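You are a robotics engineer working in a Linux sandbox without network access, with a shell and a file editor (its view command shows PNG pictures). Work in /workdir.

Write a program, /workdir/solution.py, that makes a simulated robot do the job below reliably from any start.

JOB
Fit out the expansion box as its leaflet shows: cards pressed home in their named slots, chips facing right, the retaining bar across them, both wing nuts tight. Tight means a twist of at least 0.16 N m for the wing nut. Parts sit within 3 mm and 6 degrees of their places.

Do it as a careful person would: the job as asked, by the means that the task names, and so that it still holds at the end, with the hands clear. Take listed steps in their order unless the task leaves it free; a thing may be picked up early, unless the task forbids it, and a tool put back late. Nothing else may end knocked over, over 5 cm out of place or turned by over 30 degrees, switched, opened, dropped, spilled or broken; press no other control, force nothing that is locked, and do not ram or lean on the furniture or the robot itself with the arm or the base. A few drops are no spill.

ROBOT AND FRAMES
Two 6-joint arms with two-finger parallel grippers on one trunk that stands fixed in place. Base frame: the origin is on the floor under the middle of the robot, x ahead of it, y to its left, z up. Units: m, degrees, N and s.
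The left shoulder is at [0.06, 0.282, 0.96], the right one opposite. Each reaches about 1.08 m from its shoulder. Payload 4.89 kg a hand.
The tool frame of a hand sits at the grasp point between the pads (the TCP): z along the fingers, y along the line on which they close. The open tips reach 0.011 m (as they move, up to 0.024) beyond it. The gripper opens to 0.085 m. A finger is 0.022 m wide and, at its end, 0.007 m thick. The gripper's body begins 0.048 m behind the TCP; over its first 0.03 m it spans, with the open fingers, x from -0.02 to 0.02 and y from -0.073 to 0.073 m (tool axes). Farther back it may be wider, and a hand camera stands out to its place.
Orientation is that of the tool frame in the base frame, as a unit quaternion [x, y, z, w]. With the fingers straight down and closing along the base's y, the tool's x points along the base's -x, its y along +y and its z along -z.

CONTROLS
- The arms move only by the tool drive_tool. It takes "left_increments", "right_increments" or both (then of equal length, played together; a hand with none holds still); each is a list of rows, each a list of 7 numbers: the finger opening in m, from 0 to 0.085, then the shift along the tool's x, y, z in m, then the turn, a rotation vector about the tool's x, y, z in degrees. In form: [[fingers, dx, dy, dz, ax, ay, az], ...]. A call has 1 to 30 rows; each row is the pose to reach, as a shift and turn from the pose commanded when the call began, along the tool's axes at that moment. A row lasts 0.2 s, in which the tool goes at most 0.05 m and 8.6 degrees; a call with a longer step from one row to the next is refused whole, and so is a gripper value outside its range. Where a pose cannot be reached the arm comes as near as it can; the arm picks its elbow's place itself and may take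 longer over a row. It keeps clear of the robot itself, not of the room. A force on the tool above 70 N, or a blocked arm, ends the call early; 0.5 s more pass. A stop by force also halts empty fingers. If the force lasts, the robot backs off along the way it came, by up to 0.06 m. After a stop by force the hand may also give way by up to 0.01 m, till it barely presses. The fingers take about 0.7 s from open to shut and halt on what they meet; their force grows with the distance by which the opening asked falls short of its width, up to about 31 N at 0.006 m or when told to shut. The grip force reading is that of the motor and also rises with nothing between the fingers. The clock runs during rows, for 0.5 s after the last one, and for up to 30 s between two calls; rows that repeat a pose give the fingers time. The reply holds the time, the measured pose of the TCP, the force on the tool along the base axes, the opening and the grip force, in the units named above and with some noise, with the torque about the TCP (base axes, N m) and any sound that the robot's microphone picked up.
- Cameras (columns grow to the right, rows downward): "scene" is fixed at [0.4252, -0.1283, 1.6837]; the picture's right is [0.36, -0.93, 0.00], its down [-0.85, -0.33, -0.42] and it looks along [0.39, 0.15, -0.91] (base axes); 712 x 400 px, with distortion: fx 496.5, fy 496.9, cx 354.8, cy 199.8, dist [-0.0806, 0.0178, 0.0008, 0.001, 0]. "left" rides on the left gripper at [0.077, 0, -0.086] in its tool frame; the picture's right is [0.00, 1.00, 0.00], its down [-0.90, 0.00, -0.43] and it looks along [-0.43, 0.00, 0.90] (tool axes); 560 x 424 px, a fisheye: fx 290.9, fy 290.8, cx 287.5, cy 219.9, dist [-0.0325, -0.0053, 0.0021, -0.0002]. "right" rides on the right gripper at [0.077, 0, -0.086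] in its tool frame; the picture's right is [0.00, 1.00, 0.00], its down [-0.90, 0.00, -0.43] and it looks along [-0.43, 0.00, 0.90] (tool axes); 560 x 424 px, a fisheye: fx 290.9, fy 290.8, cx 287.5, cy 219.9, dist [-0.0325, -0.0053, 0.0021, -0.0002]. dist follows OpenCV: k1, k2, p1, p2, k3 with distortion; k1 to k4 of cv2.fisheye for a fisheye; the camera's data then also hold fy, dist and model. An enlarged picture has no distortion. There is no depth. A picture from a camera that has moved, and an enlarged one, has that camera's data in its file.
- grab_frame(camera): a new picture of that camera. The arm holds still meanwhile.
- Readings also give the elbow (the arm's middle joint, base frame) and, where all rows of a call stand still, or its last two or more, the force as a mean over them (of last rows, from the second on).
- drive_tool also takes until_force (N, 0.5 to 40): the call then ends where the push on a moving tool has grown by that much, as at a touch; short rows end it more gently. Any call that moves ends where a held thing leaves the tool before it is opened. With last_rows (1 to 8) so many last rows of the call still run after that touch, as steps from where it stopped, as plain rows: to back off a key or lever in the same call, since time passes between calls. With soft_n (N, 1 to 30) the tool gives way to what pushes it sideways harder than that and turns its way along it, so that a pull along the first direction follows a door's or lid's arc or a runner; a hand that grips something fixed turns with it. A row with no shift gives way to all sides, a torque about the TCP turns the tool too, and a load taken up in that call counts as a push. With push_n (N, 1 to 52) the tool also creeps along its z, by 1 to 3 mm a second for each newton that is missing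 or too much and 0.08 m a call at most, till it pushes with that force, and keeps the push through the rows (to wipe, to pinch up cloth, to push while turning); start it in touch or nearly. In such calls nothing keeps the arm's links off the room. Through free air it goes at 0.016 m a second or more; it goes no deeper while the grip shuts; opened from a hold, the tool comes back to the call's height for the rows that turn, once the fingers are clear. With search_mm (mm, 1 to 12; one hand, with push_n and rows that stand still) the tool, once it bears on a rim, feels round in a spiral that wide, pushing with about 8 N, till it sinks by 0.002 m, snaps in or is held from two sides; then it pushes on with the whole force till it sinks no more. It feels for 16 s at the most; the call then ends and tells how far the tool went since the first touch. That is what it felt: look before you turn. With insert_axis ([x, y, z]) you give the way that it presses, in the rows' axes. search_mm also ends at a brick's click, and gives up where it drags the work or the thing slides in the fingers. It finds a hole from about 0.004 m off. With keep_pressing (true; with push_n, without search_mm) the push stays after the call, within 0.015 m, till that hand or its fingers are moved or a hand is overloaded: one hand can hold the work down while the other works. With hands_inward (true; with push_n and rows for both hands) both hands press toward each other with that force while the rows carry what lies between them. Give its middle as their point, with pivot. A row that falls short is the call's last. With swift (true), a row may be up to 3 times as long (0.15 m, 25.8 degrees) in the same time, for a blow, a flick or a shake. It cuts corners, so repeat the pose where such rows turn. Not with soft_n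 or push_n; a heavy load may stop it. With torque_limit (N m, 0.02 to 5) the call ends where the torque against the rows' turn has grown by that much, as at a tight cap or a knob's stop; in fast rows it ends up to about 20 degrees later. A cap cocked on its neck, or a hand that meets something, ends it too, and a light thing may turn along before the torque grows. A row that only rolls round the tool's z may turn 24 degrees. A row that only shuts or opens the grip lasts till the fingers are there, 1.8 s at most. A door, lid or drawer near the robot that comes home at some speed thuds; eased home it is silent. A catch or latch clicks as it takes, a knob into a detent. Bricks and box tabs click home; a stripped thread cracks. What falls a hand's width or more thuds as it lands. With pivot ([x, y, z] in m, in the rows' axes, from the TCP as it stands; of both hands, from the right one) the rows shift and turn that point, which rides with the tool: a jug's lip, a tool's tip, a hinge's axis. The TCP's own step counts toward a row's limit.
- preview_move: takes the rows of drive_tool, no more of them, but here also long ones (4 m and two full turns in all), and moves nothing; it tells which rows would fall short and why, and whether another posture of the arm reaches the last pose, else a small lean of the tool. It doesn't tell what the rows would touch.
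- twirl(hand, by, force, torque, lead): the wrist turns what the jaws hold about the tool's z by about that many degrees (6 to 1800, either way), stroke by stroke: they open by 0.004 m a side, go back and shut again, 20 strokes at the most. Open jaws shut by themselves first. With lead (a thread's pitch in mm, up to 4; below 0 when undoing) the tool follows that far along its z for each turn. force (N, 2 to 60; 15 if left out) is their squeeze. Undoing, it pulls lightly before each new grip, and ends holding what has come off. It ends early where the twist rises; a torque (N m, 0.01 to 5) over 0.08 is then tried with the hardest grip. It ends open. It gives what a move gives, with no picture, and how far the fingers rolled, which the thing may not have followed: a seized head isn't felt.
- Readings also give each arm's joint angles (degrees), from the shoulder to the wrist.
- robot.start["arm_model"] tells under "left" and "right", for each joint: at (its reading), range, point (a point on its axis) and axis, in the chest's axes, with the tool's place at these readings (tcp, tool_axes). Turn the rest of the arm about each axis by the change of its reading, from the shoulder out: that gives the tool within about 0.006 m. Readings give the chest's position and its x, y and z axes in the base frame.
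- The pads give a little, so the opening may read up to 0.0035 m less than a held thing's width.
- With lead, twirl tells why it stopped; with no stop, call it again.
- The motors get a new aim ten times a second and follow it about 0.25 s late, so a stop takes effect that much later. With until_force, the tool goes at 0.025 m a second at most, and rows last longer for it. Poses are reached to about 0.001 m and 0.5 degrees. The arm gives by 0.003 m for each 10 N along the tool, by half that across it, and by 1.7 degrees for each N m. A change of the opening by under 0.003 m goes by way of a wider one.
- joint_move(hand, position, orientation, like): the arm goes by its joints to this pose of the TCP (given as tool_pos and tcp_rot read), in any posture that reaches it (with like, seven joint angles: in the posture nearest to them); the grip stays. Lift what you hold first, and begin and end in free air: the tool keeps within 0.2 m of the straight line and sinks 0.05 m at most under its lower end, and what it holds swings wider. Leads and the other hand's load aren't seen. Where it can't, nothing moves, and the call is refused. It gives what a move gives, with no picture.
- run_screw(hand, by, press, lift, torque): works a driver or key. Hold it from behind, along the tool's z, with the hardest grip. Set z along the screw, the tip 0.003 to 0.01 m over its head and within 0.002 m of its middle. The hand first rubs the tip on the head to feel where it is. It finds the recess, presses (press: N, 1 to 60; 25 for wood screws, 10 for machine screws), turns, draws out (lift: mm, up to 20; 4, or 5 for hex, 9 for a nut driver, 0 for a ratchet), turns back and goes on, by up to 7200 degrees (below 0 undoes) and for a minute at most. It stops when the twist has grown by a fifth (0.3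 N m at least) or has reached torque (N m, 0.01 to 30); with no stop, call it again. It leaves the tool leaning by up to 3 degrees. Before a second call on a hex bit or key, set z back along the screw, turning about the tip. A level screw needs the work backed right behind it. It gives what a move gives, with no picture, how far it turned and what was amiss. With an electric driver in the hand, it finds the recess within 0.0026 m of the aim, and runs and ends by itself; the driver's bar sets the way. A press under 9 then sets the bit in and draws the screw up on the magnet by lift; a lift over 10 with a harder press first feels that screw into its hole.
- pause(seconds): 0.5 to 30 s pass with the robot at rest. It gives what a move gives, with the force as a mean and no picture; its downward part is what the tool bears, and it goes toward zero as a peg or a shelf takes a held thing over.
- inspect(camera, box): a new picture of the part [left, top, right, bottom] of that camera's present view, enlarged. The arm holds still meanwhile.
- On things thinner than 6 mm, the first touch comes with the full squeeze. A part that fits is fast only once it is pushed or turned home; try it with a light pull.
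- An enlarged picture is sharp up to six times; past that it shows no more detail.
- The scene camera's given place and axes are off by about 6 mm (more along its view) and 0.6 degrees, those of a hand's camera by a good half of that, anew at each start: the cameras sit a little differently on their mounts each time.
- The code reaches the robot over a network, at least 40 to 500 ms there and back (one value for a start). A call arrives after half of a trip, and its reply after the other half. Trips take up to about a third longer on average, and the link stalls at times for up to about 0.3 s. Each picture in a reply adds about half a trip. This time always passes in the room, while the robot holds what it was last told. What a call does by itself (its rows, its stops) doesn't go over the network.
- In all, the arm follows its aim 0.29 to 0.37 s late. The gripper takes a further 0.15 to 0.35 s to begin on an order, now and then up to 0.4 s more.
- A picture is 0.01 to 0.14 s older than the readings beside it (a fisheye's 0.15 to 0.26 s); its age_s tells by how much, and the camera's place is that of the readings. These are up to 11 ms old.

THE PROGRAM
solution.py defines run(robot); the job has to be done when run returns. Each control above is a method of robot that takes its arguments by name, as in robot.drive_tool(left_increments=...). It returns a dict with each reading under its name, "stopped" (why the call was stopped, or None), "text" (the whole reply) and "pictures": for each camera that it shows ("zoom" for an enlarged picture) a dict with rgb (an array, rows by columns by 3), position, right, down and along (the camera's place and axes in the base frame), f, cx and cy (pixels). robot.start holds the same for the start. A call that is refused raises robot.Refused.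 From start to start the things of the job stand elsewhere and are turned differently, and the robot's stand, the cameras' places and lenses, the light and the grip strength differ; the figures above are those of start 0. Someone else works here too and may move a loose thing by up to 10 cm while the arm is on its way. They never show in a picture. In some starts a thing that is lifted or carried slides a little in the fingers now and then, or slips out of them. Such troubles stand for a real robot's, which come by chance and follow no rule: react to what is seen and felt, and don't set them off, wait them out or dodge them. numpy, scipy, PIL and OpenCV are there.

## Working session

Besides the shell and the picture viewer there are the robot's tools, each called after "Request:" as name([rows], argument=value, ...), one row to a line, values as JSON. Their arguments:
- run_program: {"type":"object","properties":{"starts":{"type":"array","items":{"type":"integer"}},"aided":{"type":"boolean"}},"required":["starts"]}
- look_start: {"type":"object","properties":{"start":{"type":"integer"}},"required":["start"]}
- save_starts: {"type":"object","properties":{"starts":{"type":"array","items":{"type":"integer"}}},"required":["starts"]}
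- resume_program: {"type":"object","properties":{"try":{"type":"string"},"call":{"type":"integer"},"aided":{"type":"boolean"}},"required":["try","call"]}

Start 0 reads:
time_s: 0.0
left_tool_pos: [0.5931, 0.287, 1.035]
left_tcp_rot: [0.0, 1.0, 0.0, 0.0]
left_contact_force: [-0.9, 0.9, 0.0]
left_moment: [0.0, -0.02, -0.01]
left_grip_width: 0.0851
left_gripper_force: 0.0
left_joint angles: [-0.1, 7.4, 0.0, 98.0, 105.5, 90.0, -0.1]
left_elbow: [0.1144, 0.4157, 1.3796]
right_tool_pos: [0.5205, -0.2077, 1.0817]
right_tcp_rot: [0.0, 1.0, 0.0, 0.0]
right_contact_force: [0.7, 0.8, 0.1]
right_moment: [0.01, -0.01, 0.0]
right_grip_width: 0.0852
right_gripper_force: 0.0
right_joint angles: [9.4, 0.3, 0.0, 98.7, 99.0, 90.0, 9.4]
right_elbow: [0.061, -0.4128, 1.3833]
chest position: [0.0001, -0.0, 0.9599]
chest axes: [[1.0, 0.0, 0.0], [0.0, 1.0, 0.0], [0.0, 0.0, 1.0]]
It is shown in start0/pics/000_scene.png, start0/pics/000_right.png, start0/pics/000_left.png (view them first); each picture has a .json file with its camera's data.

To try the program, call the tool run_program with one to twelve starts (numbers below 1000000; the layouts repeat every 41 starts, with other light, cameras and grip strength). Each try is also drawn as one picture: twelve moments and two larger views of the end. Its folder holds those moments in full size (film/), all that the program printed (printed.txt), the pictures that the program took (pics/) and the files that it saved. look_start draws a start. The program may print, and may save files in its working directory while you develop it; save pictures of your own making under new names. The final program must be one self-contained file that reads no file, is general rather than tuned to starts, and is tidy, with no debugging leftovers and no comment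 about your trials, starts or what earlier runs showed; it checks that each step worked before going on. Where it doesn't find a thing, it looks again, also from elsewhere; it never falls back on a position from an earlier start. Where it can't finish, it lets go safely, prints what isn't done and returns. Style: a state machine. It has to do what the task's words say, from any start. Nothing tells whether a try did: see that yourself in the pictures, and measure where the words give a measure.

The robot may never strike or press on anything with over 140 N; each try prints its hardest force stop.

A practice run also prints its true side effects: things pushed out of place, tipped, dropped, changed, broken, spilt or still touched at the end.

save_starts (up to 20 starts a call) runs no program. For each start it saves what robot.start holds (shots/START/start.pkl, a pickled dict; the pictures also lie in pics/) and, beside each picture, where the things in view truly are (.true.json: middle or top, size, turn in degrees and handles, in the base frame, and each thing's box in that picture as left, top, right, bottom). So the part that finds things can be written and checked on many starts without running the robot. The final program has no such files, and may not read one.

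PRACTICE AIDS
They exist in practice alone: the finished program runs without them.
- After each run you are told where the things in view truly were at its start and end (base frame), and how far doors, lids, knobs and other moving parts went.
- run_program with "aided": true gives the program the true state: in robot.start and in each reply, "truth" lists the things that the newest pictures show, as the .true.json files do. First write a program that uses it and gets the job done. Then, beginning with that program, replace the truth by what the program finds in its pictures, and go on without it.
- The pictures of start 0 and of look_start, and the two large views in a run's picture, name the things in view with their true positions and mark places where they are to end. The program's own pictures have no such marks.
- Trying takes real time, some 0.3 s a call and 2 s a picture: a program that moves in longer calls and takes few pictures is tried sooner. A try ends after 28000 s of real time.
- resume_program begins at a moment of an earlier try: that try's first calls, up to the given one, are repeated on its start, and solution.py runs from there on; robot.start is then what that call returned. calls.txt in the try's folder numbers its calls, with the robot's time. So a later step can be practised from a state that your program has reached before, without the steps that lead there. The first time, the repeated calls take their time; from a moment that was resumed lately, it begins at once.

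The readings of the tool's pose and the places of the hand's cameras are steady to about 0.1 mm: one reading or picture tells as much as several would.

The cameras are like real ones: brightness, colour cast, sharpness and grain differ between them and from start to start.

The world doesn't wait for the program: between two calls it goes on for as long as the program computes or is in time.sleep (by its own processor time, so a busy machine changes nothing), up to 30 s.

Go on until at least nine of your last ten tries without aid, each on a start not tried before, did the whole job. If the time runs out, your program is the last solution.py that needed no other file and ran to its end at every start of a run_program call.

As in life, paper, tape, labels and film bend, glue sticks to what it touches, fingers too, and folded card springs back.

```bash
cd /workdir; ls -laR . | head -50; cat start0/pics/*.json; nproc; free -g; python3 -c "import cv2, numpy, scipy; print(cv2.__version__, numpy.__version__, scipy.__version__)"
```

```text
.:
total 16
drwxr-xr-x  4 agent agent 4096 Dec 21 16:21 .
drwxr-xr-x 22 root  root  4096 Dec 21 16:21 ..
drwxr-xr-x  2 agent agent 4096 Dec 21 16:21 pics
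drwxr-xr-x  3 agent agent 4096 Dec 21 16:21 start0

./pics:
total 8
drwxr-xr-x 2 agent agent 4096 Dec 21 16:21 .
drwxr-xr-x 4 agent agent 4096 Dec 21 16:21 ..

./start0:
total 12
drwxr-xr-x 3 agent agent 4096 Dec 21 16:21 .
drwxr-xr-x 4 agent agent 4096 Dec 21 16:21 ..
drwxr-xr-x 2 agent agent 4096 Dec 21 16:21 pics

./start0/pics:
total 1024
drwxr-xr-x 2 agent agent   4096 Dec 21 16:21 .
drwxr-xr-x 3 agent agent   4096 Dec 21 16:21 ..
-rw-r--r-- 1 agent agent    269 Jan  1  1970 000_left.json
-rw-r--r-- 1 agent agent 313334 Jan  1  1970 000_left.png
-rw-r--r-- 1 agent agent    272 Jan  1  1970 000_right.json
-rw-r--r-- 1 agent agent 309857 Jan  1  1970 000_right.png
-rw-r--r-- 1 agent agent    276 Jan  1  1970 000_scene.json
-rw-r--r-- 1 agent agent 400848 Jan  1  1970 000_scene.png
{"position": [0.5155, 0.2875, 1.1213], "right": [-0.0011, 1.0, -0.0], "down": [0.9026, 0.001, 0.4306], "along": [0.4306, 0.0004, -0.9026], "f": 290.9, "cx": 287.5, "cy": 219.9, "fy": 290.8, "dist": [-0.0325, -0.0053, 0.0021, -0.0002], "model": "fisheye", "age_s": 0.19}{"position": [0.4429, -0.2072, 1.169], "right": [-0.001, 1.0, 0.0001], "down": [0.9026, 0.0008, 0.4304], "along": [0.4304, 0.0005, -0.9026], "f": 290.9, "cx": 287.5, "cy": 219.9, "fy": 290.8, "dist": [-0.0325, -0.0053, 0.0021, -0.0002], "model": "fisheye", "age_s": 0.223}{"position": [0.4252, -0.1283, 1.6837], "right": [0.3602, -0.9329, 0.0], "down": [-0.8472, -0.3271, -0.4186], "along": [0.3905, 0.1508, -0.9082], "f": 496.5, "cx": 354.8, "cy": 199.8, "fy": 496.9, "dist": [-0.0806, 0.0178, 0.0008, 0.001, 0], "model": "radial", "age_s": 0.052}2
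               total        used        free      shared  buff/cache   available
Mem:               3           0           3           0           0           3
Swap:              0           0           0
4.12.0 2.3.5 1.16.1
```

View /workdir/start0/pics/000_scene.png

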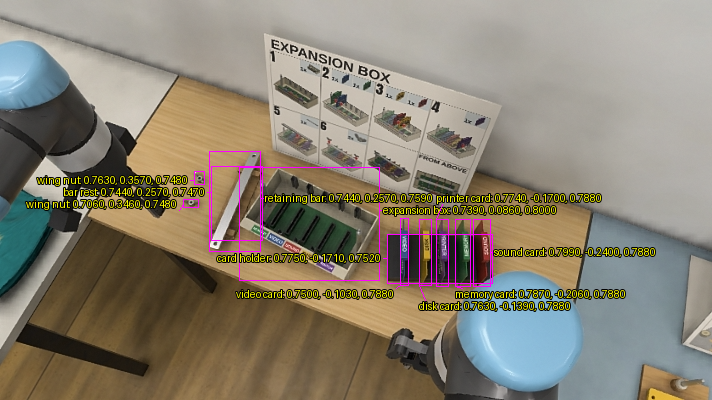

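View /workdir/start0/pics/000_right.png

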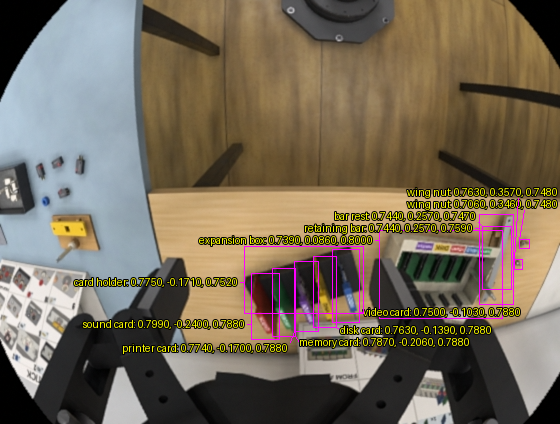

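View /workdir/start0/pics/000_left.png

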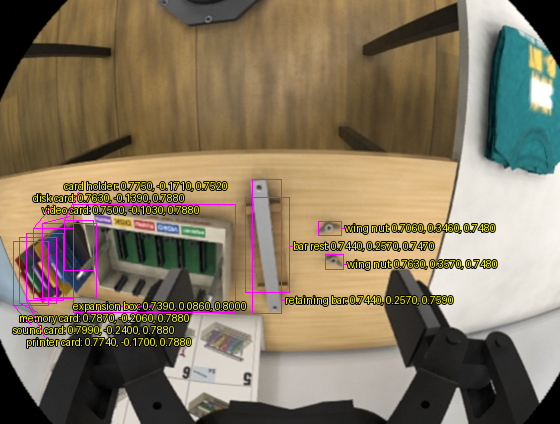

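Request:
save_starts(starts=[0,1,2,3,4,5,6,7,8,9,10,11,12,13,14,15,16,17,18,19])

```text
shots/0: start.pkl, pics/000_scene.true.json, pics/000_right.true.json, pics/000_left.true.json
shots/1: start.pkl, pics/000_scene.true.json, pics/000_right.true.json, pics/000_left.true.json
shots/2: start.pkl, pics/000_scene.true.json, pics/000_right.true.json, pics/000_left.true.json
shots/3: start.pkl, pics/000_scene.true.json, pics/000_right.true.json, pics/000_left.true.json
shots/4: start.pkl, pics/000_scene.true.json, pics/000_right.true.json, pics/000_left.true.json
shots/5: start.pkl, pics/000_scene.true.json, pics/000_right.true.json, pics/000_left.true.json
shots/6: start.pkl, pics/000_scene.true.json, pics/000_right.true.json, pics/000_left.true.json
shots/7: start.pkl, pics/000_scene.true.json, pics/000_right.true.json, pics/000_left.true.json
shots/8: start.pkl, pics/000_scene.true.json, pics/000_right.true.json, pics/000_left.true.json
shots/9: start.pkl, pics/000_scene.true.json, pics/000_right.true.json, pics/000_left.true.json
shots/10: start.pkl, pics/000_scene.true.json, pics/000_right.true.json, pics/000_left.true.json
shots/11: start.pkl, pics/000_scene.true.json, pics/000_right.true.json, pics/000_left.true.json
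shots/12: start.pkl, pics/000_scene.true.json, pics/000_right.true.json, pics/000_left.true.json
shots/13: start.pkl, pics/000_scene.true.json, pics/000_right.true.json, pics/000_left.true.json
shots/14: start.pkl, pics/000_scene.true.json, pics/000_right.true.json, pics/000_left.true.json
shots/15: start.pkl, pics/000_scene.true.json, pics/000_right.true.json, pics/000_left.true.json
shots/16: start.pkl, pics/000_scene.true.json, pics/000_right.true.json, pics/000_left.true.json
shots/17: start.pkl, pics/000_scene.true.json, pics/000_right.true.json, pics/000_left.true.json
shots/18: start.pkl, pics/000_scene.true.json, pics/000_right.true.json, pics/000_left.true.json
shots/19: start.pkl, pics/000_scene.true.json, pics/000_right.true.json, pics/000_left.true.json
```

```bash
cd /workdir; ls shots/0 shots/0/pics; cat shots/0/pics/000_scene.true.json; echo; python3 -c "
import pickle
d=pickle.load(open('shots/0/start.pkl','rb'))
for k,v in d.items():
    if k!='pictures': print(k, ':', v)
for k,v in d['pictures'].items():
    print(k, {a:(b if a!='rgb' else b.shape) for a,b in v.items()})
"
```

```text
shots/0:
pics
start.pkl

shots/0/pics:
000_left.json
000_left.png
000_left.true.json
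000_right.json
000_right.png
000_right.true.json
000_scene.json
000_scene.png
000_scene.true.json
{"time_s": 0.0, "things": [{"name": "expansion box", "centre": [0.739, 0.086, 0.8], "size": [0.23, 0.143, 0.119], "yaw": -97.0, "tilt": 0, "foot_top_z": [0.74, 0.859], "box": [239, 167, 379, 280]}, {"name": "retaining bar", "centre": [0.744, 0.257, 0.759], "size": [0.228, 0.02, 0.008], "yaw": 5.0, "tilt": 0, "foot_top_z": [0.755, 0.763], "box": [209, 151, 260, 251]}, {"name": "memory card", "centre": [0.787, -0.206, 0.788], "size": [0.012, 0.11, 0.086], "yaw": -70.0, "tilt": 2, "foot_top_z": [0.745, 0.831], "box": [455, 219, 470, 286]}, {"name": "video card", "centre": [0.75, -0.103, 0.788], "size": [0.012, 0.11, 0.086], "yaw": 110.0, "tilt": 2, "foot_top_z": [0.745, 0.831], "box": [400, 218, 408, 285]}, {"name": "sound card", "centre": [0.799, -0.24, 0.788], "size": [0.012, 0.11, 0.086], "yaw": -70.0, "tilt": 2, "foot_top_z": [0.745, 0.831], "box": [473, 219, 490, 286]}, {"name": "disk card", "centre": [0.763, -0.139, 0.788], "size": [0.012, 0.11, 0.086], "yaw": -70.0, "tilt": 2, "foot_top_z": [0.745, 0.831], "box": [419, 219, 431, 285]}, {"name": "printer card", "centre": [0.774, -0.17, 0.788], "size": [0.012, 0.11, 0.086], "yaw": 110.0, "tilt": 2, "foot_top_z": [0.745, 0.831], "box": [436, 219, 448, 286]}, {"name": "wing nut", "centre": [0.706, 0.346, 0.748], "size": [0.033, 0.013, 0.017], "yaw": -75.0, "tilt": 0, "foot_top_z": [0.74, 0.757], "box": [183, 199, 198, 207]}, {"name": "wing nut", "centre": [0.763, 0.357, 0.748], "size": [0.033, 0.013, 0.017], "yaw": 61.0, "tilt": 0, "foot_top_z": [0.74, 0.757], "box": [194, 171, 204, 184]}, {"name": "bar rest", "centre": [0.744, 0.257, 0.747], "size": [0.05, 0.16, 0.015], "yaw": -85.0, "tilt": 0, "foot_top_z": [0.74, 0.755],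 "box": [211, 166, 262, 240]}, {"name": "card holder", "centre": [0.775, -0.171, 0.752], "size": [0.2, 0.09, 0.024], "yaw": -70.0, "tilt": 0, "foot_top_z": [0.74, 0.764], "box": [387, 234, 492, 283]}]}
stopped : None
text : time_s: 0.0
left_tool_pos: [0.5931, 0.287, 1.035]
left_tcp_rot: [0.0, 1.0, 0.0, 0.0]
left_contact_force: [-0.9, 0.9, 0.0]
left_moment: [0.0, -0.02, -0.01]
left_grip_width: 0.0851
left_gripper_force: 0.0
left_joint angles: [-0.1, 7.4, 0.0, 98.0, 105.5, 90.0, -0.1]
left_elbow: [0.1144, 0.4157, 1.3796]
right_tool_pos: [0.5205, -0.2077, 1.0817]
right_tcp_rot: [0.0, 1.0, 0.0, 0.0]
right_contact_force: [0.7, 0.8, 0.1]
right_moment: [0.01, -0.01, 0.0]
right_grip_width: 0.0852
right_gripper_force: 0.0
right_joint angles: [9.4, 0.3, 0.0, 98.7, 99.0, 90.0, 9.4]
right_elbow: [0.061, -0.4128, 1.3833]
chest position: [0.0001, -0.0, 0.9599]
chest axes: [[1.0, 0.0, 0.0], [0.0, 1.0, 0.0], [0.0, 0.0, 1.0]]
time_s : 0.0
left_tool_pos : [0.5931, 0.287, 1.035]
left_tcp_rot : [0.0, 1.0, 0.0, 0.0]
left_contact_force : [-0.9, 0.9, 0.0]
left_moment : [0.0, -0.02, -0.01]
left_grip_width : 0.0851
left_gripper_force : 0.0
left_joint angles : [-0.1, 7.4, 0.0, 98.0, 105.5, 90.0, -0.1]
left_elbow : [0.1144, 0.4157, 1.3796]
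right_tool_pos : [0.5205, -0.2077, 1.0817]
right_tcp_rot : [0.0, 1.0, 0.0, 0.0]
right_contact_force : [0.7, 0.8, 0.1]
right_moment : [0.01, -0.01, 0.0]
right_grip_width : 0.0852
right_gripper_force : 0.0
right_joint angles : [9.4, 0.3, 0.0, 98.7, 99.0, 90.0, 9.4]
right_elbow : [0.061, -0.4128, 1.3833]
chest position : [0.0001, -0.0, 0.9599]
chest axes : [[1.0, 0.0, 0.0], [0.0, 1.0, 0.0], [0.0, 0.0, 1.0]]
arm_model : {'left': {'at': [-0.11, 7.41, 0.0, 98.04, 105.47, 89.98, -0.1], 'range': [[-170.0, 170.0], [-95.0, 112.0], [0.0, 0.0], [2.0, 164.0], [-66.0, 273.0], [-170.0, 170.0], [-175.0, 175.0]], 'point': [[0.06, 0.42, 0.0], [0.0603, 0.282, 0.0], [0.0603, 0.282, 0.0], [0.1148, 0.4131, 0.4215], [0.4927, 0.4138, 0.317], [0.4929, 0.2868, 0.317], [0.5929, 0.287, 0.217]], 'axis': [[0.0, 0.0, -1.0], [-0.0019, 1.0, 0.0], [0.0, 0.0, 0.0], [-0.0019, 1.0, 0.0], [0.0019, -1.0, 0.0], [1.0, 0.0019, 0.0003], [-0.0003, 0.0003, 1.0]], 'slides': [False, False, False, False, False, False, False], 'tcp': [0.593, 0.2869, 0.075], 'tool_axes': [[-1.0, -0.0002, -0.0003], [-0.0002, 1.0, -0.0003], [0.0003, -0.0003, -1.0]]}, 'right': {'at': [9.43, 0.27, 0.0, 98.71, 98.98, 90.0, 9.43], 'range': [[-170.0, 170.0], [-95.0, 112.0], [0.0, 0.0], [2.0, 164.0], [-66.0, 273.0], [-170.0, 170.0], [-175.0, 175.0]], 'point': [[0.06, -0.42, 0.0], [0.0374, -0.2839, 0.0], [0.0374, -0.2839, 0.0], [0.0608, -0.4128, 0.425], [0.4428, -0.3494, 0.3638], [0.422, -0.2241, 0.3638], [0.5206, -0.2077, 0.2638]], 'axis': [[0.0, 0.0, 1.0], [-0.1638, 0.9865, 0.0], [0.0, 0.0, 0.0], [-0.1638, 0.9865, 0.0], [0.1638, -0.9865, 0.0], [-0.9865, -0.1638, 0.0001], [-0.0001, 0.0, -1.0]], 'slides': [False, False, False, False, False, False, False], 'tcp': [0.5206, -0.2077, 0.1217], 'tool_axes': [[-1.0, 0.0, 0.0001], [0.0, 1.0, 0.0], [-0.0001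, 0.0, -1.0]]}}
scene {'position': array([ 0.4252, -0.1283,  1.6837]), 'right': array([ 0.3602, -0.9329,  0.    ]), 'down': array([-0.8472, -0.3271, -0.4186]), 'along': array([ 0.3905,  0.1508, -0.9082]), 'f': 496.5, 'cx': 354.8, 'cy': 199.8, 'fy': 496.9, 'dist': array([-0.0806,  0.0178,  0.0008,  0.001 ,  0.    ]), 'model': 'radial', 'age_s': 0.052, 'rgb': (400, 712, 3)}
right {'position': array([ 0.4429, -0.2072,  1.169 ]), 'right': array([-1.e-03,  1.e+00,  1.e-04]), 'down': array([9.026e-01, 8.000e-04, 4.304e-01]), 'along': array([ 4.304e-01,  5.000e-04, -9.026e-01]), 'f': 290.9, 'cx': 287.5, 'cy': 219.9, 'fy': 290.8, 'dist': array([-0.0325, -0.0053,  0.0021, -0.0002]), 'model': 'fisheye', 'age_s': 0.223, 'rgb': (424, 560, 3)}
left {'position': array([0.5155, 0.2875, 1.1213]), 'right': array([-0.0011,  1.    , -0.    ]), 'down': array([0.9026, 0.001 , 0.4306]), 'along': array([ 4.306e-01,  4.000e-04, -9.026e-01]), 'f': 290.9, 'cx': 287.5, 'cy': 219.9, 'fy': 290.8, 'dist': array([-0.0325, -0.0053,  0.0021, -0.0002]), 'model': 'fisheye', 'age_s': 0.19, 'rgb': (424, 560, 3)}
```

Request:
save_starts(starts=[20,21,22,23,24,25,26,27,28,29,30,31,32,33,34,35,36,37,38,39])

```text
shots/20: start.pkl, pics/000_scene.true.json, pics/000_right.true.json, pics/000_left.true.json
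shots/21: start.pkl, pics/000_scene.true.json, pics/000_right.true.json, pics/000_left.true.json
shots/22: start.pkl, pics/000_scene.true.json, pics/000_right.true.json, pics/000_left.true.json
shots/23: start.pkl, pics/000_scene.true.json, pics/000_right.true.json, pics/000_left.true.json
shots/24: start.pkl, pics/000_scene.true.json, pics/000_right.true.json, pics/000_left.true.json
shots/25: start.pkl, pics/000_scene.true.json, pics/000_right.true.json, pics/000_left.true.json
shots/26: start.pkl, pics/000_scene.true.json, pics/000_right.true.json, pics/000_left.true.json
shots/27: start.pkl, pics/000_scene.true.json, pics/000_right.true.json, pics/000_left.true.json
shots/28: start.pkl, pics/000_scene.true.json, pics/000_right.true.json, pics/000_left.true.json
shots/29: start.pkl, pics/000_scene.true.json, pics/000_right.true.json, pics/000_left.true.json
shots/30: start.pkl, pics/000_scene.true.json, pics/000_right.true.json, pics/000_left.true.json
shots/31: start.pkl, pics/000_scene.true.json, pics/000_right.true.json, pics/000_left.true.json
shots/32: start.pkl, pics/000_scene.true.json, pics/000_right.true.json, pics/000_left.true.json
shots/33: start.pkl, pics/000_scene.true.json, pics/000_right.true.json, pics/000_left.true.json
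shots/34: start.pkl, pics/000_scene.true.json, pics/000_right.true.json, pics/000_left.true.json
shots/35: start.pkl, pics/000_scene.true.json, pics/000_right.true.json, pics/000_left.true.json
shots/36: start.pkl, pics/000_scene.true.json, pics/000_right.true.json, pics/000_left.true.json
shots/37: start.pkl, pics/000_scene.true.json, pics/000_right.true.json, pics/000_left.true.json
shots/38: start.pkl, pics/000_scene.true.json, pics/000_right.true.json, pics/000_left.true.json
shots/39: start.pkl, pics/000_scene.true.json, pics/000_right.true.json, pics/000_left.true.json
```

```bash
cd /workdir; mkdir -p view; cat > tab.py <<'E'
import json,pickle,glob,numpy as np
for s in range(40):
    th={}
    for c in ['scene','left','right']:
        for t in json.load(open(f'shots/{s}/pics/000_{c}.true.json'))['things']:
            th[(t['name'],tuple(t['centre']))]=t
    d=pickle.load(open(f'shots/{s}/start.pkl','rb'))
    print(s,'L',d['left_tool_pos'],'R',d['right_tool_pos'],'cam',d['pictures']['scene']['position'], 'chest', d['chest position'])
    print('   ',' | '.join(f"{t['name'].replace(' card','')} {t['centre']} {t['yaw']:.0f}" for k,t in sorted(th.items())))
E
python3 tab.py
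python3 -c "
from PIL import Image
import pickle
for g in range(4):
    im=Image.new('RGB',(712*2,400*3))
    for i in range(6):
        s=g*6+i
        im.paste(Image.fromarray(pickle.load(open(f'shots/{s}/start.pkl','rb'))['pictures']['scene']['rgb']),((i%2)*712,(i//2)*400))
    im.save(f'view/sc{g}.png')
"
```

```text
0 L [0.5931, 0.287, 1.035] R [0.5205, -0.2077, 1.0817] cam [ 0.4252 -0.1283  1.6837] chest [0.0001, -0.0, 0.9599]
    bar rest [0.744, 0.257, 0.747] -85 | card holder [0.775, -0.171, 0.752] -70 | disk [0.763, -0.139, 0.788] -70 | expansion box [0.739, 0.086, 0.8] -97 | memory [0.787, -0.206, 0.788] -70 | printer [0.774, -0.17, 0.788] 110 | retaining bar [0.744, 0.257, 0.759] 5 | sound [0.799, -0.24, 0.788] -70 | video [0.75, -0.103, 0.788] 110 | wing nut [0.706, 0.346, 0.748] -75 | wing nut [0.763, 0.357, 0.748] 61
1 L [0.6274, 0.113, 1.0248] R [0.5974, -0.3961, 1.0375] cam [ 0.527  -0.2583  1.7474] chest [0.0001, 0.0, 0.96]
    bar rest [0.84, 0.172, 0.747] -101 | card holder [0.799, -0.29, 0.752] -93 | disk [0.801, -0.255, 0.788] -93 | expansion box [0.841, -0.022, 0.8] -85 | memory [0.797, -0.327, 0.788] -93 | microswitch [0.633, -0.69, 0.745] 70 | printer [0.799, -0.289, 0.788] 87 | retaining bar [0.84, 0.172, 0.759] -11 | sound [0.795, -0.363, 0.788] -93 | video [0.804, -0.217, 0.788] 87 | wing nut [0.765, 0.298, 0.748] 0 | wing nut [0.962, 0.296, 0.748] -12
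2 L [0.5771, 0.2099, 1.0466] R [0.5234, -0.3307, 1.0203] cam [ 0.4071 -0.1084  1.7589] chest [0.0001, 0.0001, 0.9599]
    bar rest [0.719, 0.186, 0.747] -73 | card holder [0.79, -0.273, 0.752] -100 | disk [0.796, -0.239, 0.788] -100 | expansion box [0.767, 0.0, 0.8] -85 | expansion box leaflet [0.931, 0.0, 0.889] -90 | memory [0.783, -0.309, 0.788] -100 | microswitch [0.533, -0.64, 0.745] 70 | printer [0.79, -0.272, 0.788] 80 | retaining bar [0.719, 0.186, 0.759] 17 | sound [0.777, -0.345, 0.788] -100 | video [0.802, -0.201, 0.788] 80 | wing nut [0.776, 0.292, 0.748] 145 | wing nut [0.82, 0.418, 0.748] 149
3 L [0.6857, 0.204, 0.9944] R [0.664, -0.3501, 1.0267] cam [0.5072 0.4347 1.6374] chest [-0.0002, 0.0, 0.9598]
    bar rest [0.776, 0.179, 0.747] -86 | card holder [0.798, -0.303, 0.752] -86 | disk [0.795, -0.268, 0.788] -86 | expansion box [0.799, -0.015, 0.8] -97 | expansion box leaflet [0.968, -0.065, 0.889] -90 | memory [0.801, -0.34, 0.788] -86 | microswitch [0.583, -0.69, 0.745] 70 | printer [0.798, -0.302, 0.788] 94 | retaining bar [0.776, 0.179, 0.759] 4 | sound [0.803, -0.376, 0.788] -86 | video [0.793, -0.23, 0.788] 94 | wing nut [0.782, 0.342, 0.748] 32 | wing nut [0.979, 0.222, 0.748] 35
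4 L [0.5437, 0.1363, 1.0747] R [0.5035, -0.2462, 1.0861] cam [0.4489 0.0968 1.7567] chest [0.0, -0.0002, 0.96]
    bar rest [0.752, 0.205, 0.747] -93 | card holder [0.734, -0.258, 0.752] -92 | disk [0.735, -0.223, 0.788] -92 | expansion box [0.734, 0.006, 0.8] -100 | memory [0.732, -0.295, 0.788] -92 | printer [0.734, -0.257, 0.788] 88 | retaining bar [0.752, 0.205, 0.759] -3 | sound [0.731, -0.331, 0.788] -92 | video [0.736, -0.185, 0.788] 88 | wing nut [0.668, 0.376, 0.748] -56 | wing nut [0.821, 0.28, 0.748] -69
5 L [0.6005, 0.2014, 1.0187] R [0.6462, -0.2352, 1.0266] cam [0.3316 0.4283 2.0498] chest [-0.0, 0.0001, 0.9602]
    bar rest [0.764, 0.288, 0.747] -95 | card holder [0.791, -0.214, 0.752] -77 | disk [0.784, -0.18, 0.788] -77 | expansion box [0.712, 0.066, 0.8] -87 | expansion box leaflet [0.94, 0.04, 0.889] -89 | memory [0.8, -0.25, 0.788] -77 | printer [0.791, -0.212, 0.788] 103 | retaining bar [0.764, 0.288, 0.759] -5 | sound [0.807, -0.285, 0.788] -77 | video [0.775, -0.142, 0.788] 103 | wing nut [0.699, 0.42, 0.748] 35 | wing nut [0.788, 0.44, 0.748] 0
6 L [0.4661, -0.0884, 1.0621] R [0.2071, -0.9217, 1.0593] cam [0.699  0.143  1.5563] chest [0.0001, 0.0, 0.9599]
    card holder [0.291, -0.689, 0.752] -140 | disk [0.318, -0.666, 0.788] -140 | expansion box [0.51, -0.491, 0.8] -139 | gate plate [-0.068, -0.929, 0.761] -135 | memory [0.263, -0.713, 0.788] -140 | parts rest [-0.055, -0.942, 0.749] -135 | printer [0.292, -0.688, 0.788] 40 | retaining bar [0.723, -0.364, 0.759] -49 | sound [0.235, -0.736, 0.788] -140 | stick shaft [-0.04, -0.957, 0.788] -135 | video [0.347, -0.642, 0.788] 40 | wing nut [0.643, -0.226, 0.748] -46 | wing nut [0.728, -0.201, 0.748] -110
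7 L [0.5805, 0.1649, 1.0854] R [0.5445, -0.2635, 1.0207] cam [-0.0064  1.6805  2.0568] chest [0.0002, 0.0002, 0.96]
    bar rest [0.821, 0.283, 0.747] -91 | card holder [0.721, -0.197, 0.752] -97 | disk [0.725, -0.162, 0.788] -97 | expansion box [0.738, 0.062, 0.8] 96 | expansion box leaflet [0.903, 0.013, 0.889] -93 | memory [0.716, -0.234, 0.788] -97 | microswitch [0.533, -0.59, 0.745] 70 | printer [0.721, -0.196, 0.788] 83 | retaining bar [0.821, 0.283, 0.759] -1 | sound [0.712, -0.27, 0.788] -97 | video [0.729, -0.124, 0.788] 83 | wing nut [0.682, 0.333, 0.748] 1 | wing nut [0.733, 0.38, 0.748] -31
8 L [0.5523, 0.0947, 1.0273] R [0.6495, -0.4416, 1.0124] cam [0.4195 0.0233 1.8214] chest [0.0001, -0.0001, 0.96]
    bar rest [0.733, 0.121, 0.747] -86 | card holder [0.714, -0.332, 0.752] -84 | disk [0.71, -0.297, 0.788] -84 | expansion box [0.748, -0.057, 0.8] -77 | gate plate [0.659, -0.755, 0.761] -90 | memory [0.717, -0.369, 0.788] -84 | microswitch [0.533, -0.69, 0.745] 70 | microswitch [0.585, -0.751, 0.745] 10 | parts rest [0.677, -0.755, 0.749] -90 | printer [0.714, -0.331, 0.788] 96 | retaining bar [0.733, 0.121, 0.759] 4 | sound [0.721, -0.405, 0.788] -84 | stick shaft [0.699, -0.755, 0.788] -90 | video [0.707, -0.259, 0.788] 96 | wing nut [0.727, 0.289, 0.748] 142 | wing nut [0.864, 0.361, 0.748] -99
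9 L [0.5891, 0.1054, 1.0908] R [0.6843, -0.4246, 1.0378] cam [ 0.5174 -0.1336  1.7985] chest [0.0002, 0.0001, 0.9599]
    bar rest [0.826, 0.115, 0.747] -94 | card holder [0.822, -0.395, 0.752] -88 | disk [0.82, -0.361, 0.788] -88 | expansion box [0.763, -0.102, 0.8] -82 | expansion box leaflet [0.984, -0.153, 0.889] -93 | memory [0.823, -0.433, 0.788] -88 | microswitch [0.583, -0.74, 0.745] 70 | printer [0.822, -0.394, 0.788] 92 | retaining bar [0.826, 0.115, 0.759] -4 | sound [0.825, -0.469, 0.788] -88 | video [0.818, -0.322, 0.788] 92 | wing nut [0.867, 0.186, 0.748] -161 | wing nut [0.942, 0.244, 0.748] -115
10 L [0.5386, 0.1551, 1.0185] R [0.5001, -0.3455, 1.1028] cam [ 0.4949 -0.1034  1.7938] chest [0.0001, -0.0, 0.9601]
    bar rest [0.885, 0.228, 0.747] -91 | disk [0.882, -0.269, 0.788] -77 | expansion box [0.826, 0.021, 0.8] 105 | memory [0.898, -0.339, 0.788] -77 | printer [0.89, -0.301, 0.788] 103 | retaining bar [0.885, 0.228, 0.759] -1 | sound [0.906, -0.374, 0.788] -77 | video [0.874, -0.231, 0.788] 103 | wing nut [0.737, 0.302, 0.748] 90 | wing nut [0.97, 0.328, 0.748] -79
11 L [0.5181, 0.2138, 1.091] R [0.5304, -0.1808, 1.1007] cam [0.5175 0.1209 1.7648] chest [0.0, -0.0, 0.9599]
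    card holder [0.789, -0.197, 0.752] -84 | disk [0.785, -0.162, 0.788] -84 | expansion box [0.789, 0.1, 0.8] -65 | memory [0.792, -0.234, 0.788] -84 | printer [0.788, -0.196, 0.788] 96 | retaining bar [0.812, 0.352, 0.759] -10 | sound [0.796, -0.27, 0.788] -84 | video [0.781, -0.124, 0.788] 96 | wing nut [0.743, 0.432, 0.748] -69 | wing nut [0.983, 0.366, 0.748] 23
12 L [0.6413, 0.083, 1.0095] R [0.5542, -0.3571, 1.0457] cam [ 0.4021 -0.8295  1.8295] chest [-0.0, 0.0001, 0.9601]
    bar rest [0.858, 0.107, 0.747] -101 | card holder [0.818, -0.37, 0.752] -99 | disk [0.824, -0.335, 0.788] -99 | expansion box [0.858, -0.084, 0.8] -101 | expansion box leaflet [1.041, -0.066, 0.889] -89 | memory [0.813, -0.406, 0.788] -99 | printer [0.819, -0.368, 0.788] 81 | retaining bar [0.858, 0.107, 0.759] -11 | sound [0.807, -0.442, 0.788] -99 | video [0.829, -0.297, 0.788] 81 | wing nut [0.837, 0.265, 0.748] -65 | wing nut [0.889, 0.182, 0.748] 58
13 L [0.3901, 0.4769, 1.0153] R [0.5601, 0.0103, 1.0123] cam [-0.2207  0.5667  1.4868] chest [0.0001, -0.0001, 0.96]
    bar rest [0.342, 0.609, 0.747] -41 | card holder [0.627, 0.328, 0.752] -23 | disk [0.595, 0.341, 0.788] -23 | expansion box [0.453, 0.52, 0.8] -139 | expansion box leaflet [0.638, 0.616, 0.889] -47 | memory [0.661, 0.313, 0.788] -23 | microswitch [0.794, -0.111, 0.745] 115 | microswitch [0.836, -0.166, 0.745] -120 | microswitch [0.874, -0.117, 0.745] 55 | printer [0.626, 0.328, 0.788] 157 | retaining bar [0.342, 0.609, 0.759] 49 | sound [0.694, 0.3, 0.788] -23 | video [0.559, 0.356, 0.788] 157 | wing nut [0.245, 0.713, 0.748] 132 | wing nut [0.277, 0.759, 0.748] -171
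14 L [0.5531, 0.0897, 1.0254] R [0.6363, -0.3854, 1.0101] cam [0.4707 0.005  1.7622] chest [0.0001, 0.0001, 0.96]
    bar rest [0.755, 0.182, 0.747] -88 | card holder [0.725, -0.296, 0.752] -52 | disk [0.703, -0.268, 0.788] -52 | expansion box [0.72, -0.013, 0.8] -101 | expansion box leaflet [0.918, -0.132, 0.889] -92 | gate plate [0.659, -0.755, 0.761] -90 | memory [0.748, -0.325, 0.788] -52 | microswitch [0.533, -0.69, 0.745] 70 | printer [0.724, -0.295, 0.788] 128 | retaining bar [0.755, 0.182, 0.759] 2 | sound [0.77, -0.353, 0.788] -52 | stick shaft [0.699, -0.755, 0.788] -90 | video [0.68, -0.238, 0.788] 128 | wing nut [0.7, 0.361, 0.748] 136 | wing nut [0.941, 0.268, 0.748] -31
15 L [0.4724, -0.0408, 1.1029] R [0.2071, -0.9211, 1.0426] cam [ 0.4277 -0.1326  1.8096] chest [-0.0, -0.0001, 0.9601]
    card holder [0.297, -0.611, 0.752] -130 | disk [0.32, -0.584, 0.788] -130 | expansion box [0.476, -0.495, 0.8] -42 | folded club t-shirt [0.721, 0.11, 0.771] -134 | gate plate [-0.103, -0.964, 0.761] -135 | memory [0.273, -0.639, 0.788] -130 | parts rest [-0.091, -0.977, 0.749] -135 | printer [0.298, -0.61, 0.788] 50 | retaining bar [0.582, -0.377, 0.759] -75 | sound [0.25, -0.667, 0.788] -130 | stick shaft [-0.075, -0.993, 0.788] -135 | video [0.345, -0.555, 0.788] 50 | wing nut [0.703, -0.282, 0.748] -88 | wing nut [0.812, -0.325, 0.748] 119
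16 L [0.6333, 0.1393, 1.0292] R [0.5222, -0.3261, 1.011] cam [ 0.4711 -0.1848  1.6781] chest [-0.0, -0.0001, 0.96]
    bar rest [0.803, 0.155, 0.747] -91 | card holder [0.844, -0.279, 0.752] -80 | disk [0.838, -0.245, 0.788] -80 | expansion box [0.783, -0.029, 0.8] -89 | memory [0.85, -0.316, 0.788] -80 | printer [0.844, -0.278, 0.788] 100 | retaining bar [0.803, 0.155, 0.759] -1 | sound [0.857, -0.351, 0.788] -80 | video [0.831, -0.207, 0.788] 100 | wing nut [0.769, 0.227, 0.748] 16 | wing nut [0.983, 0.166, 0.748] -49
17 L [0.4651, -0.0933, 1.0535] R [0.2057, -0.9289, 1.0183] cam [-0.3228 -0.8289  1.4313] chest [0.0001, 0.0001, 0.9599]
    bar rest [0.649, -0.354, 0.747] -132 | card holder [0.272, -0.663, 0.752] -125 | disk [0.292, -0.634, 0.788] -125 | expansion box [0.494, -0.524, 0.8] -127 | folded club t-shirt [0.721, 0.11, 0.771] -134 | folded club t-shirt [0.726, 0.11, 0.75] -136 | gate plate [-0.103, -0.964, 0.761] -135 | memory [0.251, -0.693, 0.788] -125 | parts rest [-0.091, -0.977, 0.749] -135 | printer [0.273, -0.662, 0.788] 55 | retaining bar [0.649, -0.354, 0.759] -42 | sound [0.23, -0.722, 0.788] -125 | stick shaft [-0.075, -0.993, 0.788] -135 | video [0.314, -0.603, 0.788] 55 | wing nut [0.742, -0.206, 0.748] -49 | wing nut [0.779, -0.3, 0.748] -116
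18 L [0.6919, 0.313, 1.0291] R [0.5961, -0.3019, 1.0721] cam [ 0.3667 -0.7863  1.0646] chest [0.0001, 0.0001, 0.96]
    bar rest [0.764, 0.286, 0.747] -79 | card holder [0.712, -0.245, 0.752] -81 | disk [0.707, -0.211, 0.788] -81 | expansion box [0.731, 0.088, 0.8] -109 | expansion box leaflet [0.94, 0.043, 0.889] -90 | memory [0.719, -0.282, 0.788] -81 | microswitch [0.533, -0.589, 0.745] 70 | printer [0.712, -0.244, 0.788] 99 | retaining bar [0.764, 0.286, 0.759] 11 | sound [0.724, -0.317, 0.788] -81 | video [0.701, -0.173, 0.788] 99 | wing nut [0.738, 0.412, 0.748] 88 | wing nut [0.863, 0.442, 0.748] -79
19 L [0.5475, 0.1197, 1.0566] R [0.5377, -0.3856, 1.0787] cam [0.4699 0.1687 1.7439] chest [-0.0, -0.0001, 0.9601]
    bar rest [0.743, 0.105, 0.747] -96 | card holder [0.696, -0.348, 0.752] -98 | disk [0.701, -0.313, 0.788] -98 | expansion box [0.724, -0.086, 0.8] -78 | memory [0.691, -0.384, 0.788] -98 | printer [0.697, -0.347, 0.788] 82 | retaining bar [0.743, 0.105, 0.759] -6 | sound [0.686, -0.42, 0.788] -98 | video [0.707, -0.275, 0.788] 82 | wing nut [0.802, 0.225, 0.748] 138 | wing nut [0.908, 0.233, 0.748] 15
20 L [0.5511, 0.1024, 1.0236] R [0.5622, -0.4121, 1.0745] cam [0.2947 0.0272 2.0771] chest [0.0002, 0.0, 0.9599]
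    bar rest [0.74, 0.127, 0.747] -86 | card holder [0.69, -0.371, 0.752] -76 | disk [0.681, -0.337, 0.788] -76 | expansion box [0.684, -0.06, 0.8] -93 | expansion box leaflet [0.877, -0.225, 0.889] -93 | memory [0.699, -0.407, 0.788] -76 | printer [0.69, -0.37, 0.788] 104 | retaining bar [0.74, 0.127, 0.759] 4 | sound [0.708, -0.442, 0.788] -76 | video [0.672, -0.3, 0.788] 104 | wing nut [0.7, 0.278, 0.748] -3 | wing nut [0.853, 0.189, 0.748] 159
21 L [0.5816, 0.1585, 1.0265] R [0.4813, -0.3639, 1.0205] cam [ 0.3608 -0.0549  1.6998] chest [-0.0001, -0.0, 0.96]
    bar rest [0.739, 0.129, 0.747] -81 | card holder [0.731, -0.312, 0.752] -80 | disk [0.725, -0.278, 0.788] -80 | expansion box [0.735, -0.055, 0.8] -74 | expansion box leaflet [0.938, -0.045, 0.889] -89 | memory [0.737, -0.349, 0.788] -80 | microswitch [0.533, -0.689, 0.745] 70 | printer [0.731, -0.311, 0.788] 100 | retaining bar [0.739, 0.129, 0.759] 9 | sound [0.744, -0.384, 0.788] -80 | video [0.718, -0.24, 0.788] 100 | wing nut [0.639, 0.255, 0.748] 124 | wing nut [0.791, 0.234, 0.748] 101
22 L [0.2998, 0.7731, 0.992] R [0.5599, 0.0181, 1.0583] cam [ 0.568  -0.1418  1.602 ] chest [-0.0001, -0.0001, 0.96]
    bar rest [0.35, 0.622, 0.747] -18 | card holder [0.67, 0.282, 0.752] -64 | disk [0.655, 0.314, 0.788] -64 | expansion box [0.495, 0.485, 0.8] -51 | expansion box leaflet [0.643, 0.604, 0.889] -48 | memory [0.686, 0.249, 0.788] -64 | microswitch [0.794, -0.111, 0.745] 115 | printer [0.669, 0.283, 0.788] 116 | retaining bar [0.35, 0.622, 0.759] 72 | sound [0.702, 0.216, 0.788] -64 | video [0.638, 0.348, 0.788] 116 | wing nut [0.237, 0.739, 0.748] -142 | wing nut [0.366, 0.786, 0.748] -30
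23 L [0.5463, 0.1256, 1.0962] R [0.5812, -0.3255, 1.0165] cam [0.4956 0.0119 1.7364] chest [-0.0001, -0.0001, 0.9599]
    bar rest [0.718, 0.245, 0.747] -111 | card holder [0.766, -0.238, 0.752] -86 | disk [0.763, -0.203, 0.788] -86 | expansion box [0.756, 0.028, 0.8] -109 | memory [0.768, -0.275, 0.788] -86 | microswitch [0.533, -0.64, 0.745] 70 | printer [0.766, -0.237, 0.788] 94 | retaining bar [0.718, 0.245, 0.759] -21 | sound [0.771, -0.311, 0.788] -86 | video [0.761, -0.165, 0.788] 94 | wing nut [0.749, 0.345, 0.748] -48 | wing nut [0.87, 0.276, 0.748] 113
24 L [0.5869, 0.2435, 1.035] R [0.6962, -0.323, 1.0057] cam [0.572  0.187  1.7896] chest [-0.0, 0.0001, 0.9601]
    bar rest [0.858, 0.311, 0.747] -84 | card holder [0.806, -0.214, 0.752] -97 | disk [0.811, -0.179, 0.788] -97 | expansion box [0.856, 0.043, 0.8] -102 | gate plate [0.759, -0.655, 0.761] -90 | memory [0.802, -0.25, 0.788] -97 | microswitch [0.624, -0.658, 0.745] -165 | microswitch [0.633, -0.589, 0.745] 70 | microswitch [0.685, -0.651, 0.745] 10 | printer [0.807, -0.212, 0.788] 83 | retaining bar [0.858, 0.311, 0.759] 6 | sound [0.798, -0.286, 0.788] -97 | stick shaft [0.799, -0.655, 0.788] -90 | video [0.815, -0.141, 0.788] 83 | wing nut [0.776, 0.441, 0.748] 21 | wing nut [0.936, 0.431, 0.748] -36
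25 L [0.5393, 0.1527, 1.049] R [0.5491, -0.3876, 1.0628] cam [0.4082 0.8177 1.7428] chest [0.0, 0.0001, 0.96]
    bar rest [0.807, 0.188, 0.747] -81 | disk [0.877, -0.231, 0.788] -88 | expansion box [0.819, -0.01, 0.8] -75 | memory [0.879, -0.303, 0.788] -88 | microswitch [0.633, -0.689, 0.745] 70 | printer [0.878, -0.265, 0.788] 92 | retaining bar [0.807, 0.188, 0.759] 9 | sound [0.88, -0.339, 0.788] -88 | video [0.876, -0.193, 0.788] 92 | wing nut [0.742, 0.304, 0.748] 116 | wing nut [0.837, 0.266, 0.748] 131
26 L [0.6096, 0.1248, 1.0521] R [0.6014, -0.3434, 1.0354] cam [ 0.1962 -0.6447  1.1586] chest [0.0001, -0.0, 0.9599]
    bar rest [0.864, 0.22, 0.747] -89 | card holder [0.741, -0.269, 0.752] -94 | disk [0.743, -0.234, 0.788] -94 | expansion box [0.726, -0.015, 0.8] -91 | expansion box leaflet [0.892, -0.049, 0.889] -93 | memory [0.738, -0.306, 0.788] -94 | microswitch [0.533, -0.639, 0.745] 70 | printer [0.741, -0.268, 0.788] 86 | retaining bar [0.864, 0.22, 0.759] 1 | sound [0.735, -0.342, 0.788] -94 | video [0.746, -0.196, 0.788] 86 | wing nut [0.664, 0.296, 0.748] -3 | wing nut [0.75, 0.378, 0.748] 24
27 L [0.5305, 0.1815, 1.0916] R [0.5174, -0.3159, 1.0303] cam [ 0.5156 -0.4954  1.6296] chest [0.0001, 0.0, 0.96]
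    card holder [0.795, -0.277, 0.752] -106 | disk [0.805, -0.243, 0.788] -106 | expansion box [0.878, -0.003, 0.8] -93 | memory [0.785, -0.312, 0.788] -106 | microswitch [0.633, -0.64, 0.745] 70 | printer [0.796, -0.276, 0.788] 74 | retaining bar [0.893, 0.249, 0.759] -12 | sound [0.775, -0.347, 0.788] -106 | video [0.816, -0.206, 0.788] 74 | wing nut [0.769, 0.348, 0.748] -85 | wing nut [0.947, 0.406, 0.748] -21
28 L [0.4731, -0.0317, 1.1021] R [0.3026, -0.7754, 1.0117] cam [ 0.2344 -0.3535  1.8324] chest [0.0, 0.0001, 0.96]
    card holder [0.22, -0.706, 0.752] -153 | disk [0.251, -0.691, 0.788] -153 | expansion box [0.46, -0.527, 0.8] -123 | expansion box leaflet [0.546, -0.709, 0.889] -134 | folded club t-shirt [0.721, 0.11, 0.771] -134 | memory [0.187, -0.723, 0.788] -153 | printer [0.221, -0.706, 0.788] 27 | retaining bar [0.588, -0.374, 0.759] -67 | sound [0.155, -0.74, 0.788] -153 | video [0.285, -0.673, 0.788] 27 | wing nut [0.599, -0.255, 0.748] -85 | wing nut [0.729, -0.358, 0.748] -90
29 L [0.5632, 0.2505, 0.9978] R [0.5357, -0.2869, 1.0966] cam [0.4817 0.0244 1.7573] chest [-0.0001, 0.0001, 0.9601]
    bar rest [0.765, 0.265, 0.747] -90 | card holder [0.771, -0.169, 0.752] -97 | disk [0.776, -0.134, 0.788] -97 | expansion box [0.743, 0.076, 0.8] -81 | expansion box leaflet [0.936, 0.103, 0.889] -89 | memory [0.767, -0.205, 0.788] -97 | printer [0.772, -0.167, 0.788] 83 | retaining bar [0.765, 0.265, 0.759] 0 | sound [0.762, -0.241, 0.788] -97 | video [0.781, -0.096, 0.788] 83 | wing nut [0.695, 0.377, 0.748] 122 | wing nut [0.782, 0.372, 0.748] -62
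30 L [0.5078, 0.2373, 1.0943] R [0.5918, -0.2683, 1.0278] cam [0.4361 0.7556 1.4506] chest [0.0001, 0.0, 0.9601]
    bar rest [0.731, 0.346, 0.747] -83 | card holder [0.681, -0.144, 0.752] -83 | disk [0.677, -0.109, 0.788] -83 | expansion box [0.744, 0.114, 0.8] -104 | gate plate [0.659, -0.605, 0.761] -90 | memory [0.685, -0.181, 0.788] -83 | microswitch [0.524, -0.609, 0.745] -165 | microswitch [0.533, -0.54, 0.745] 70 | microswitch [0.585, -0.601, 0.745] 10 | printer [0.681, -0.143, 0.788] 97 | retaining bar [0.731, 0.346, 0.759] 7 | sound [0.689, -0.217, 0.788] -83 | stick shaft [0.699, -0.605, 0.788] -90 | video [0.673, -0.071, 0.788] 97 | wing nut [0.705, 0.461, 0.748] 119 | wing nut [0.912, 0.393, 0.748] 33
31 L [0.7126, 0.3017, 1.012] R [0.6125, -0.249, 1.0099] cam [ 0.5452 -0.056   1.7606] chest [0.0, -0.0001, 0.9601]
    bar rest [0.863, 0.352, 0.747] -104 | card holder [0.846, -0.195, 0.752] -69 | disk [0.833, -0.163, 0.788] -69 | expansion box [0.799, 0.144, 0.8] 88 | expansion box leaflet [1.008, 0.064, 0.889] -91 | memory [0.859, -0.23, 0.788] -69 | microswitch [0.624, -0.609, 0.745] -165 | microswitch [0.633, -0.54, 0.745] 70 | microswitch [0.685, -0.601, 0.745] 10 | printer [0.845, -0.194, 0.788] 111 | retaining bar [0.863, 0.352, 0.759] -14 | sound [0.872, -0.263, 0.788] -69 | video [0.82, -0.127, 0.788] 111 | wing nut [0.824, 0.424, 0.748] 14 | wing nut [0.864, 0.461, 0.748] 5
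32 L [0.6865, 0.3623, 1.0613] R [0.5645, -0.2429, 1.0877] cam [0.4828 0.0181 1.719 ] chest [0.0001, -0.0001, 0.9602]
    bar rest [0.839, 0.297, 0.747] -95 | card holder [0.793, -0.177, 0.752] -84 | disk [0.789, -0.142, 0.788] -84 | expansion box [0.742, 0.105, 0.8] -93 | memory [0.798, -0.214, 0.788] -84 | printer [0.793, -0.176, 0.788] 96 | retaining bar [0.839, 0.297, 0.759] -5 | sound [0.802, -0.25, 0.788] -84 | video [0.785, -0.104, 0.788] 96 | wing nut [0.702, 0.376, 0.748] -35 | wing nut [0.855, 0.377, 0.748] 171
33 L [0.5844, 0.1532, 1.0421] R [0.6584, -0.4164, 1.0182] cam [ 0.4521 -0.2915  1.7294] chest [-0.0002, 0.0001, 0.96]
    bar rest [0.749, 0.152, 0.747] -93 | card holder [0.674, -0.3, 0.752] -89 | disk [0.673, -0.265, 0.788] -89 | expansion box [0.741, -0.042, 0.8] 117 | gate plate [0.659, -0.755, 0.761] -90 | memory [0.675, -0.337, 0.788] -89 | microswitch [0.533, -0.69, 0.745] 70 | microswitch [0.585, -0.751, 0.745] 10 | parts rest [0.677, -0.755, 0.749] -90 | printer [0.674, -0.299, 0.788] 91 | retaining bar [0.749, 0.152, 0.759] -3 | sound [0.675, -0.373, 0.788] -89 | stick shaft [0.699, -0.755, 0.788] -90 | video [0.672, -0.227, 0.788] 91 | wing nut [0.681, 0.317, 0.748] -173 | wing nut [0.886, 0.255, 0.748] -40
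34 L [0.551, 0.1032, 1.0979] R [0.5481, -0.484, 1.0973] cam [ 0.3767 -0.3369  1.7401] chest [0.0001, -0.0001, 0.96]
    bar rest [0.714, 0.129, 0.747] -72 | card holder [0.713, -0.341, 0.752] -75 | disk [0.704, -0.307, 0.788] -75 | expansion box [0.67, -0.079, 0.8] -89 | memory [0.722, -0.376, 0.788] -75 | microswitch [0.483, -0.739, 0.745] 70 | printer [0.712, -0.339, 0.788] 105 | retaining bar [0.714, 0.129, 0.759] 18 | sound [0.731, -0.411, 0.788] -75 | video [0.694, -0.27, 0.788] 105 | wing nut [0.609, 0.301, 0.748] 35 | wing nut [0.695, 0.288, 0.748] -173
35 L [0.5663, 0.2566, 1.0173] R [0.5742, -0.215, 1.0836] cam [0.5439 0.7634 1.4914] chest [-0.0002, -0.0001, 0.96]
    bar rest [0.808, 0.355, 0.747] -110 | card holder [0.86, -0.133, 0.752] -101 | disk [0.866, -0.099, 0.788] -101 | expansion box [0.823, 0.15, 0.8] -85 | memory [0.853, -0.17, 0.788] -101 | printer [0.86, -0.132, 0.788] 79 | retaining bar [0.808, 0.355, 0.759] -20 | sound [0.846, -0.205, 0.788] -101 | video [0.873, -0.061, 0.788] 79 | wing nut [0.852, 0.451, 0.748] 110 | wing nut [1.02, 0.466, 0.748] 142
36 L [0.5406, 0.1479, 1.0334] R [0.5646, -0.3407, 1.0835] cam [ 0.3265 -0.1665  2.066 ] chest [-0.0, -0.0, 0.9599]
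    bar rest [0.84, 0.18, 0.747] -96 | card holder [0.799, -0.274, 0.752] -112 | disk [0.812, -0.242, 0.788] -112 | expansion box [0.819, -0.004, 0.8] -94 | memory [0.785, -0.309, 0.788] -112 | printer [0.8, -0.273, 0.788] 68 | retaining bar [0.84, 0.18, 0.759] -6 | sound [0.772, -0.342, 0.788] -112 | video [0.827, -0.206, 0.788] 68 | wing nut [0.794, 0.264, 0.748] 59 | wing nut [0.799, 0.334, 0.748] -1
37 L [0.6893, 0.2396, 1.0143] R [0.5295, -0.1841, 1.0078] cam [ 0.3617 -0.5729  1.8752] chest [-0.0001, 0.0, 0.9602]
    bar rest [0.798, 0.277, 0.747] -102 | card holder [0.789, -0.156, 0.752] -89 | disk [0.788, -0.121, 0.788] -89 | expansion box [0.776, 0.096, 0.8] -91 | expansion box leaflet [0.984, 0.064, 0.889] -89 | memory [0.79, -0.193, 0.788] -89 | microswitch [0.583, -0.54, 0.745] 70 | printer [0.789, -0.154, 0.788] 91 | retaining bar [0.798, 0.277, 0.759] -12 | sound [0.79, -0.229, 0.788] -89 | video [0.787, -0.082, 0.788] 91 | wing nut [0.77, 0.409, 0.748] 170 | wing nut [0.957, 0.448, 0.748] 177
38 L [0.5158, 0.2199, 1.0862] R [0.5157, -0.2198, 1.0658] cam [ 0.4003 -0.0432  1.7627] chest [-0.0, 0.0001, 0.9601]
    card holder [0.746, -0.228, 0.752] -99 | disk [0.751, -0.193, 0.788] -99 | expansion box [0.802, 0.058, 0.8] 92 | memory [0.74, -0.264, 0.788] -99 | printer [0.746, -0.226, 0.788] 81 | retaining bar [0.84, 0.24, 0.759] 0 | sound [0.735, -0.3, 0.788] -99 | video [0.757, -0.155, 0.788] 81 | wing nut [0.749, 0.43, 0.748] 46 | wing nut [0.813, 0.34, 0.748] -117
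39 L [0.5434, 0.1374, 1.0983] R [0.5999, -0.3784, 1.0933] cam [0.4864 0.0346 1.8012] chest [0.0, 0.0, 0.9601]
    bar rest [0.761, 0.271, 0.747] -87 | card holder [0.737, -0.235, 0.752] -78 | disk [0.73, -0.201, 0.788] -78 | expansion box [0.782, 0.053, 0.8] -109 | gate plate [0.709, -0.655, 0.761] -90 | memory [0.745, -0.271, 0.788] -78 | microswitch [0.574, -0.658, 0.745] -165 | microswitch [0.583, -0.589, 0.745] 70 | microswitch [0.635, -0.651, 0.745] 10 | printer [0.737, -0.234, 0.788] 102 | retaining bar [0.761, 0.271, 0.759] 3 | sound [0.753, -0.306, 0.788] -78 | stick shaft [0.749, -0.655, 0.788] -90 | video [0.722, -0.163, 0.788] 102 | wing nut [0.833, 0.423, 0.748] -151 | wing nut [0.884, 0.356, 0.748] 171
```

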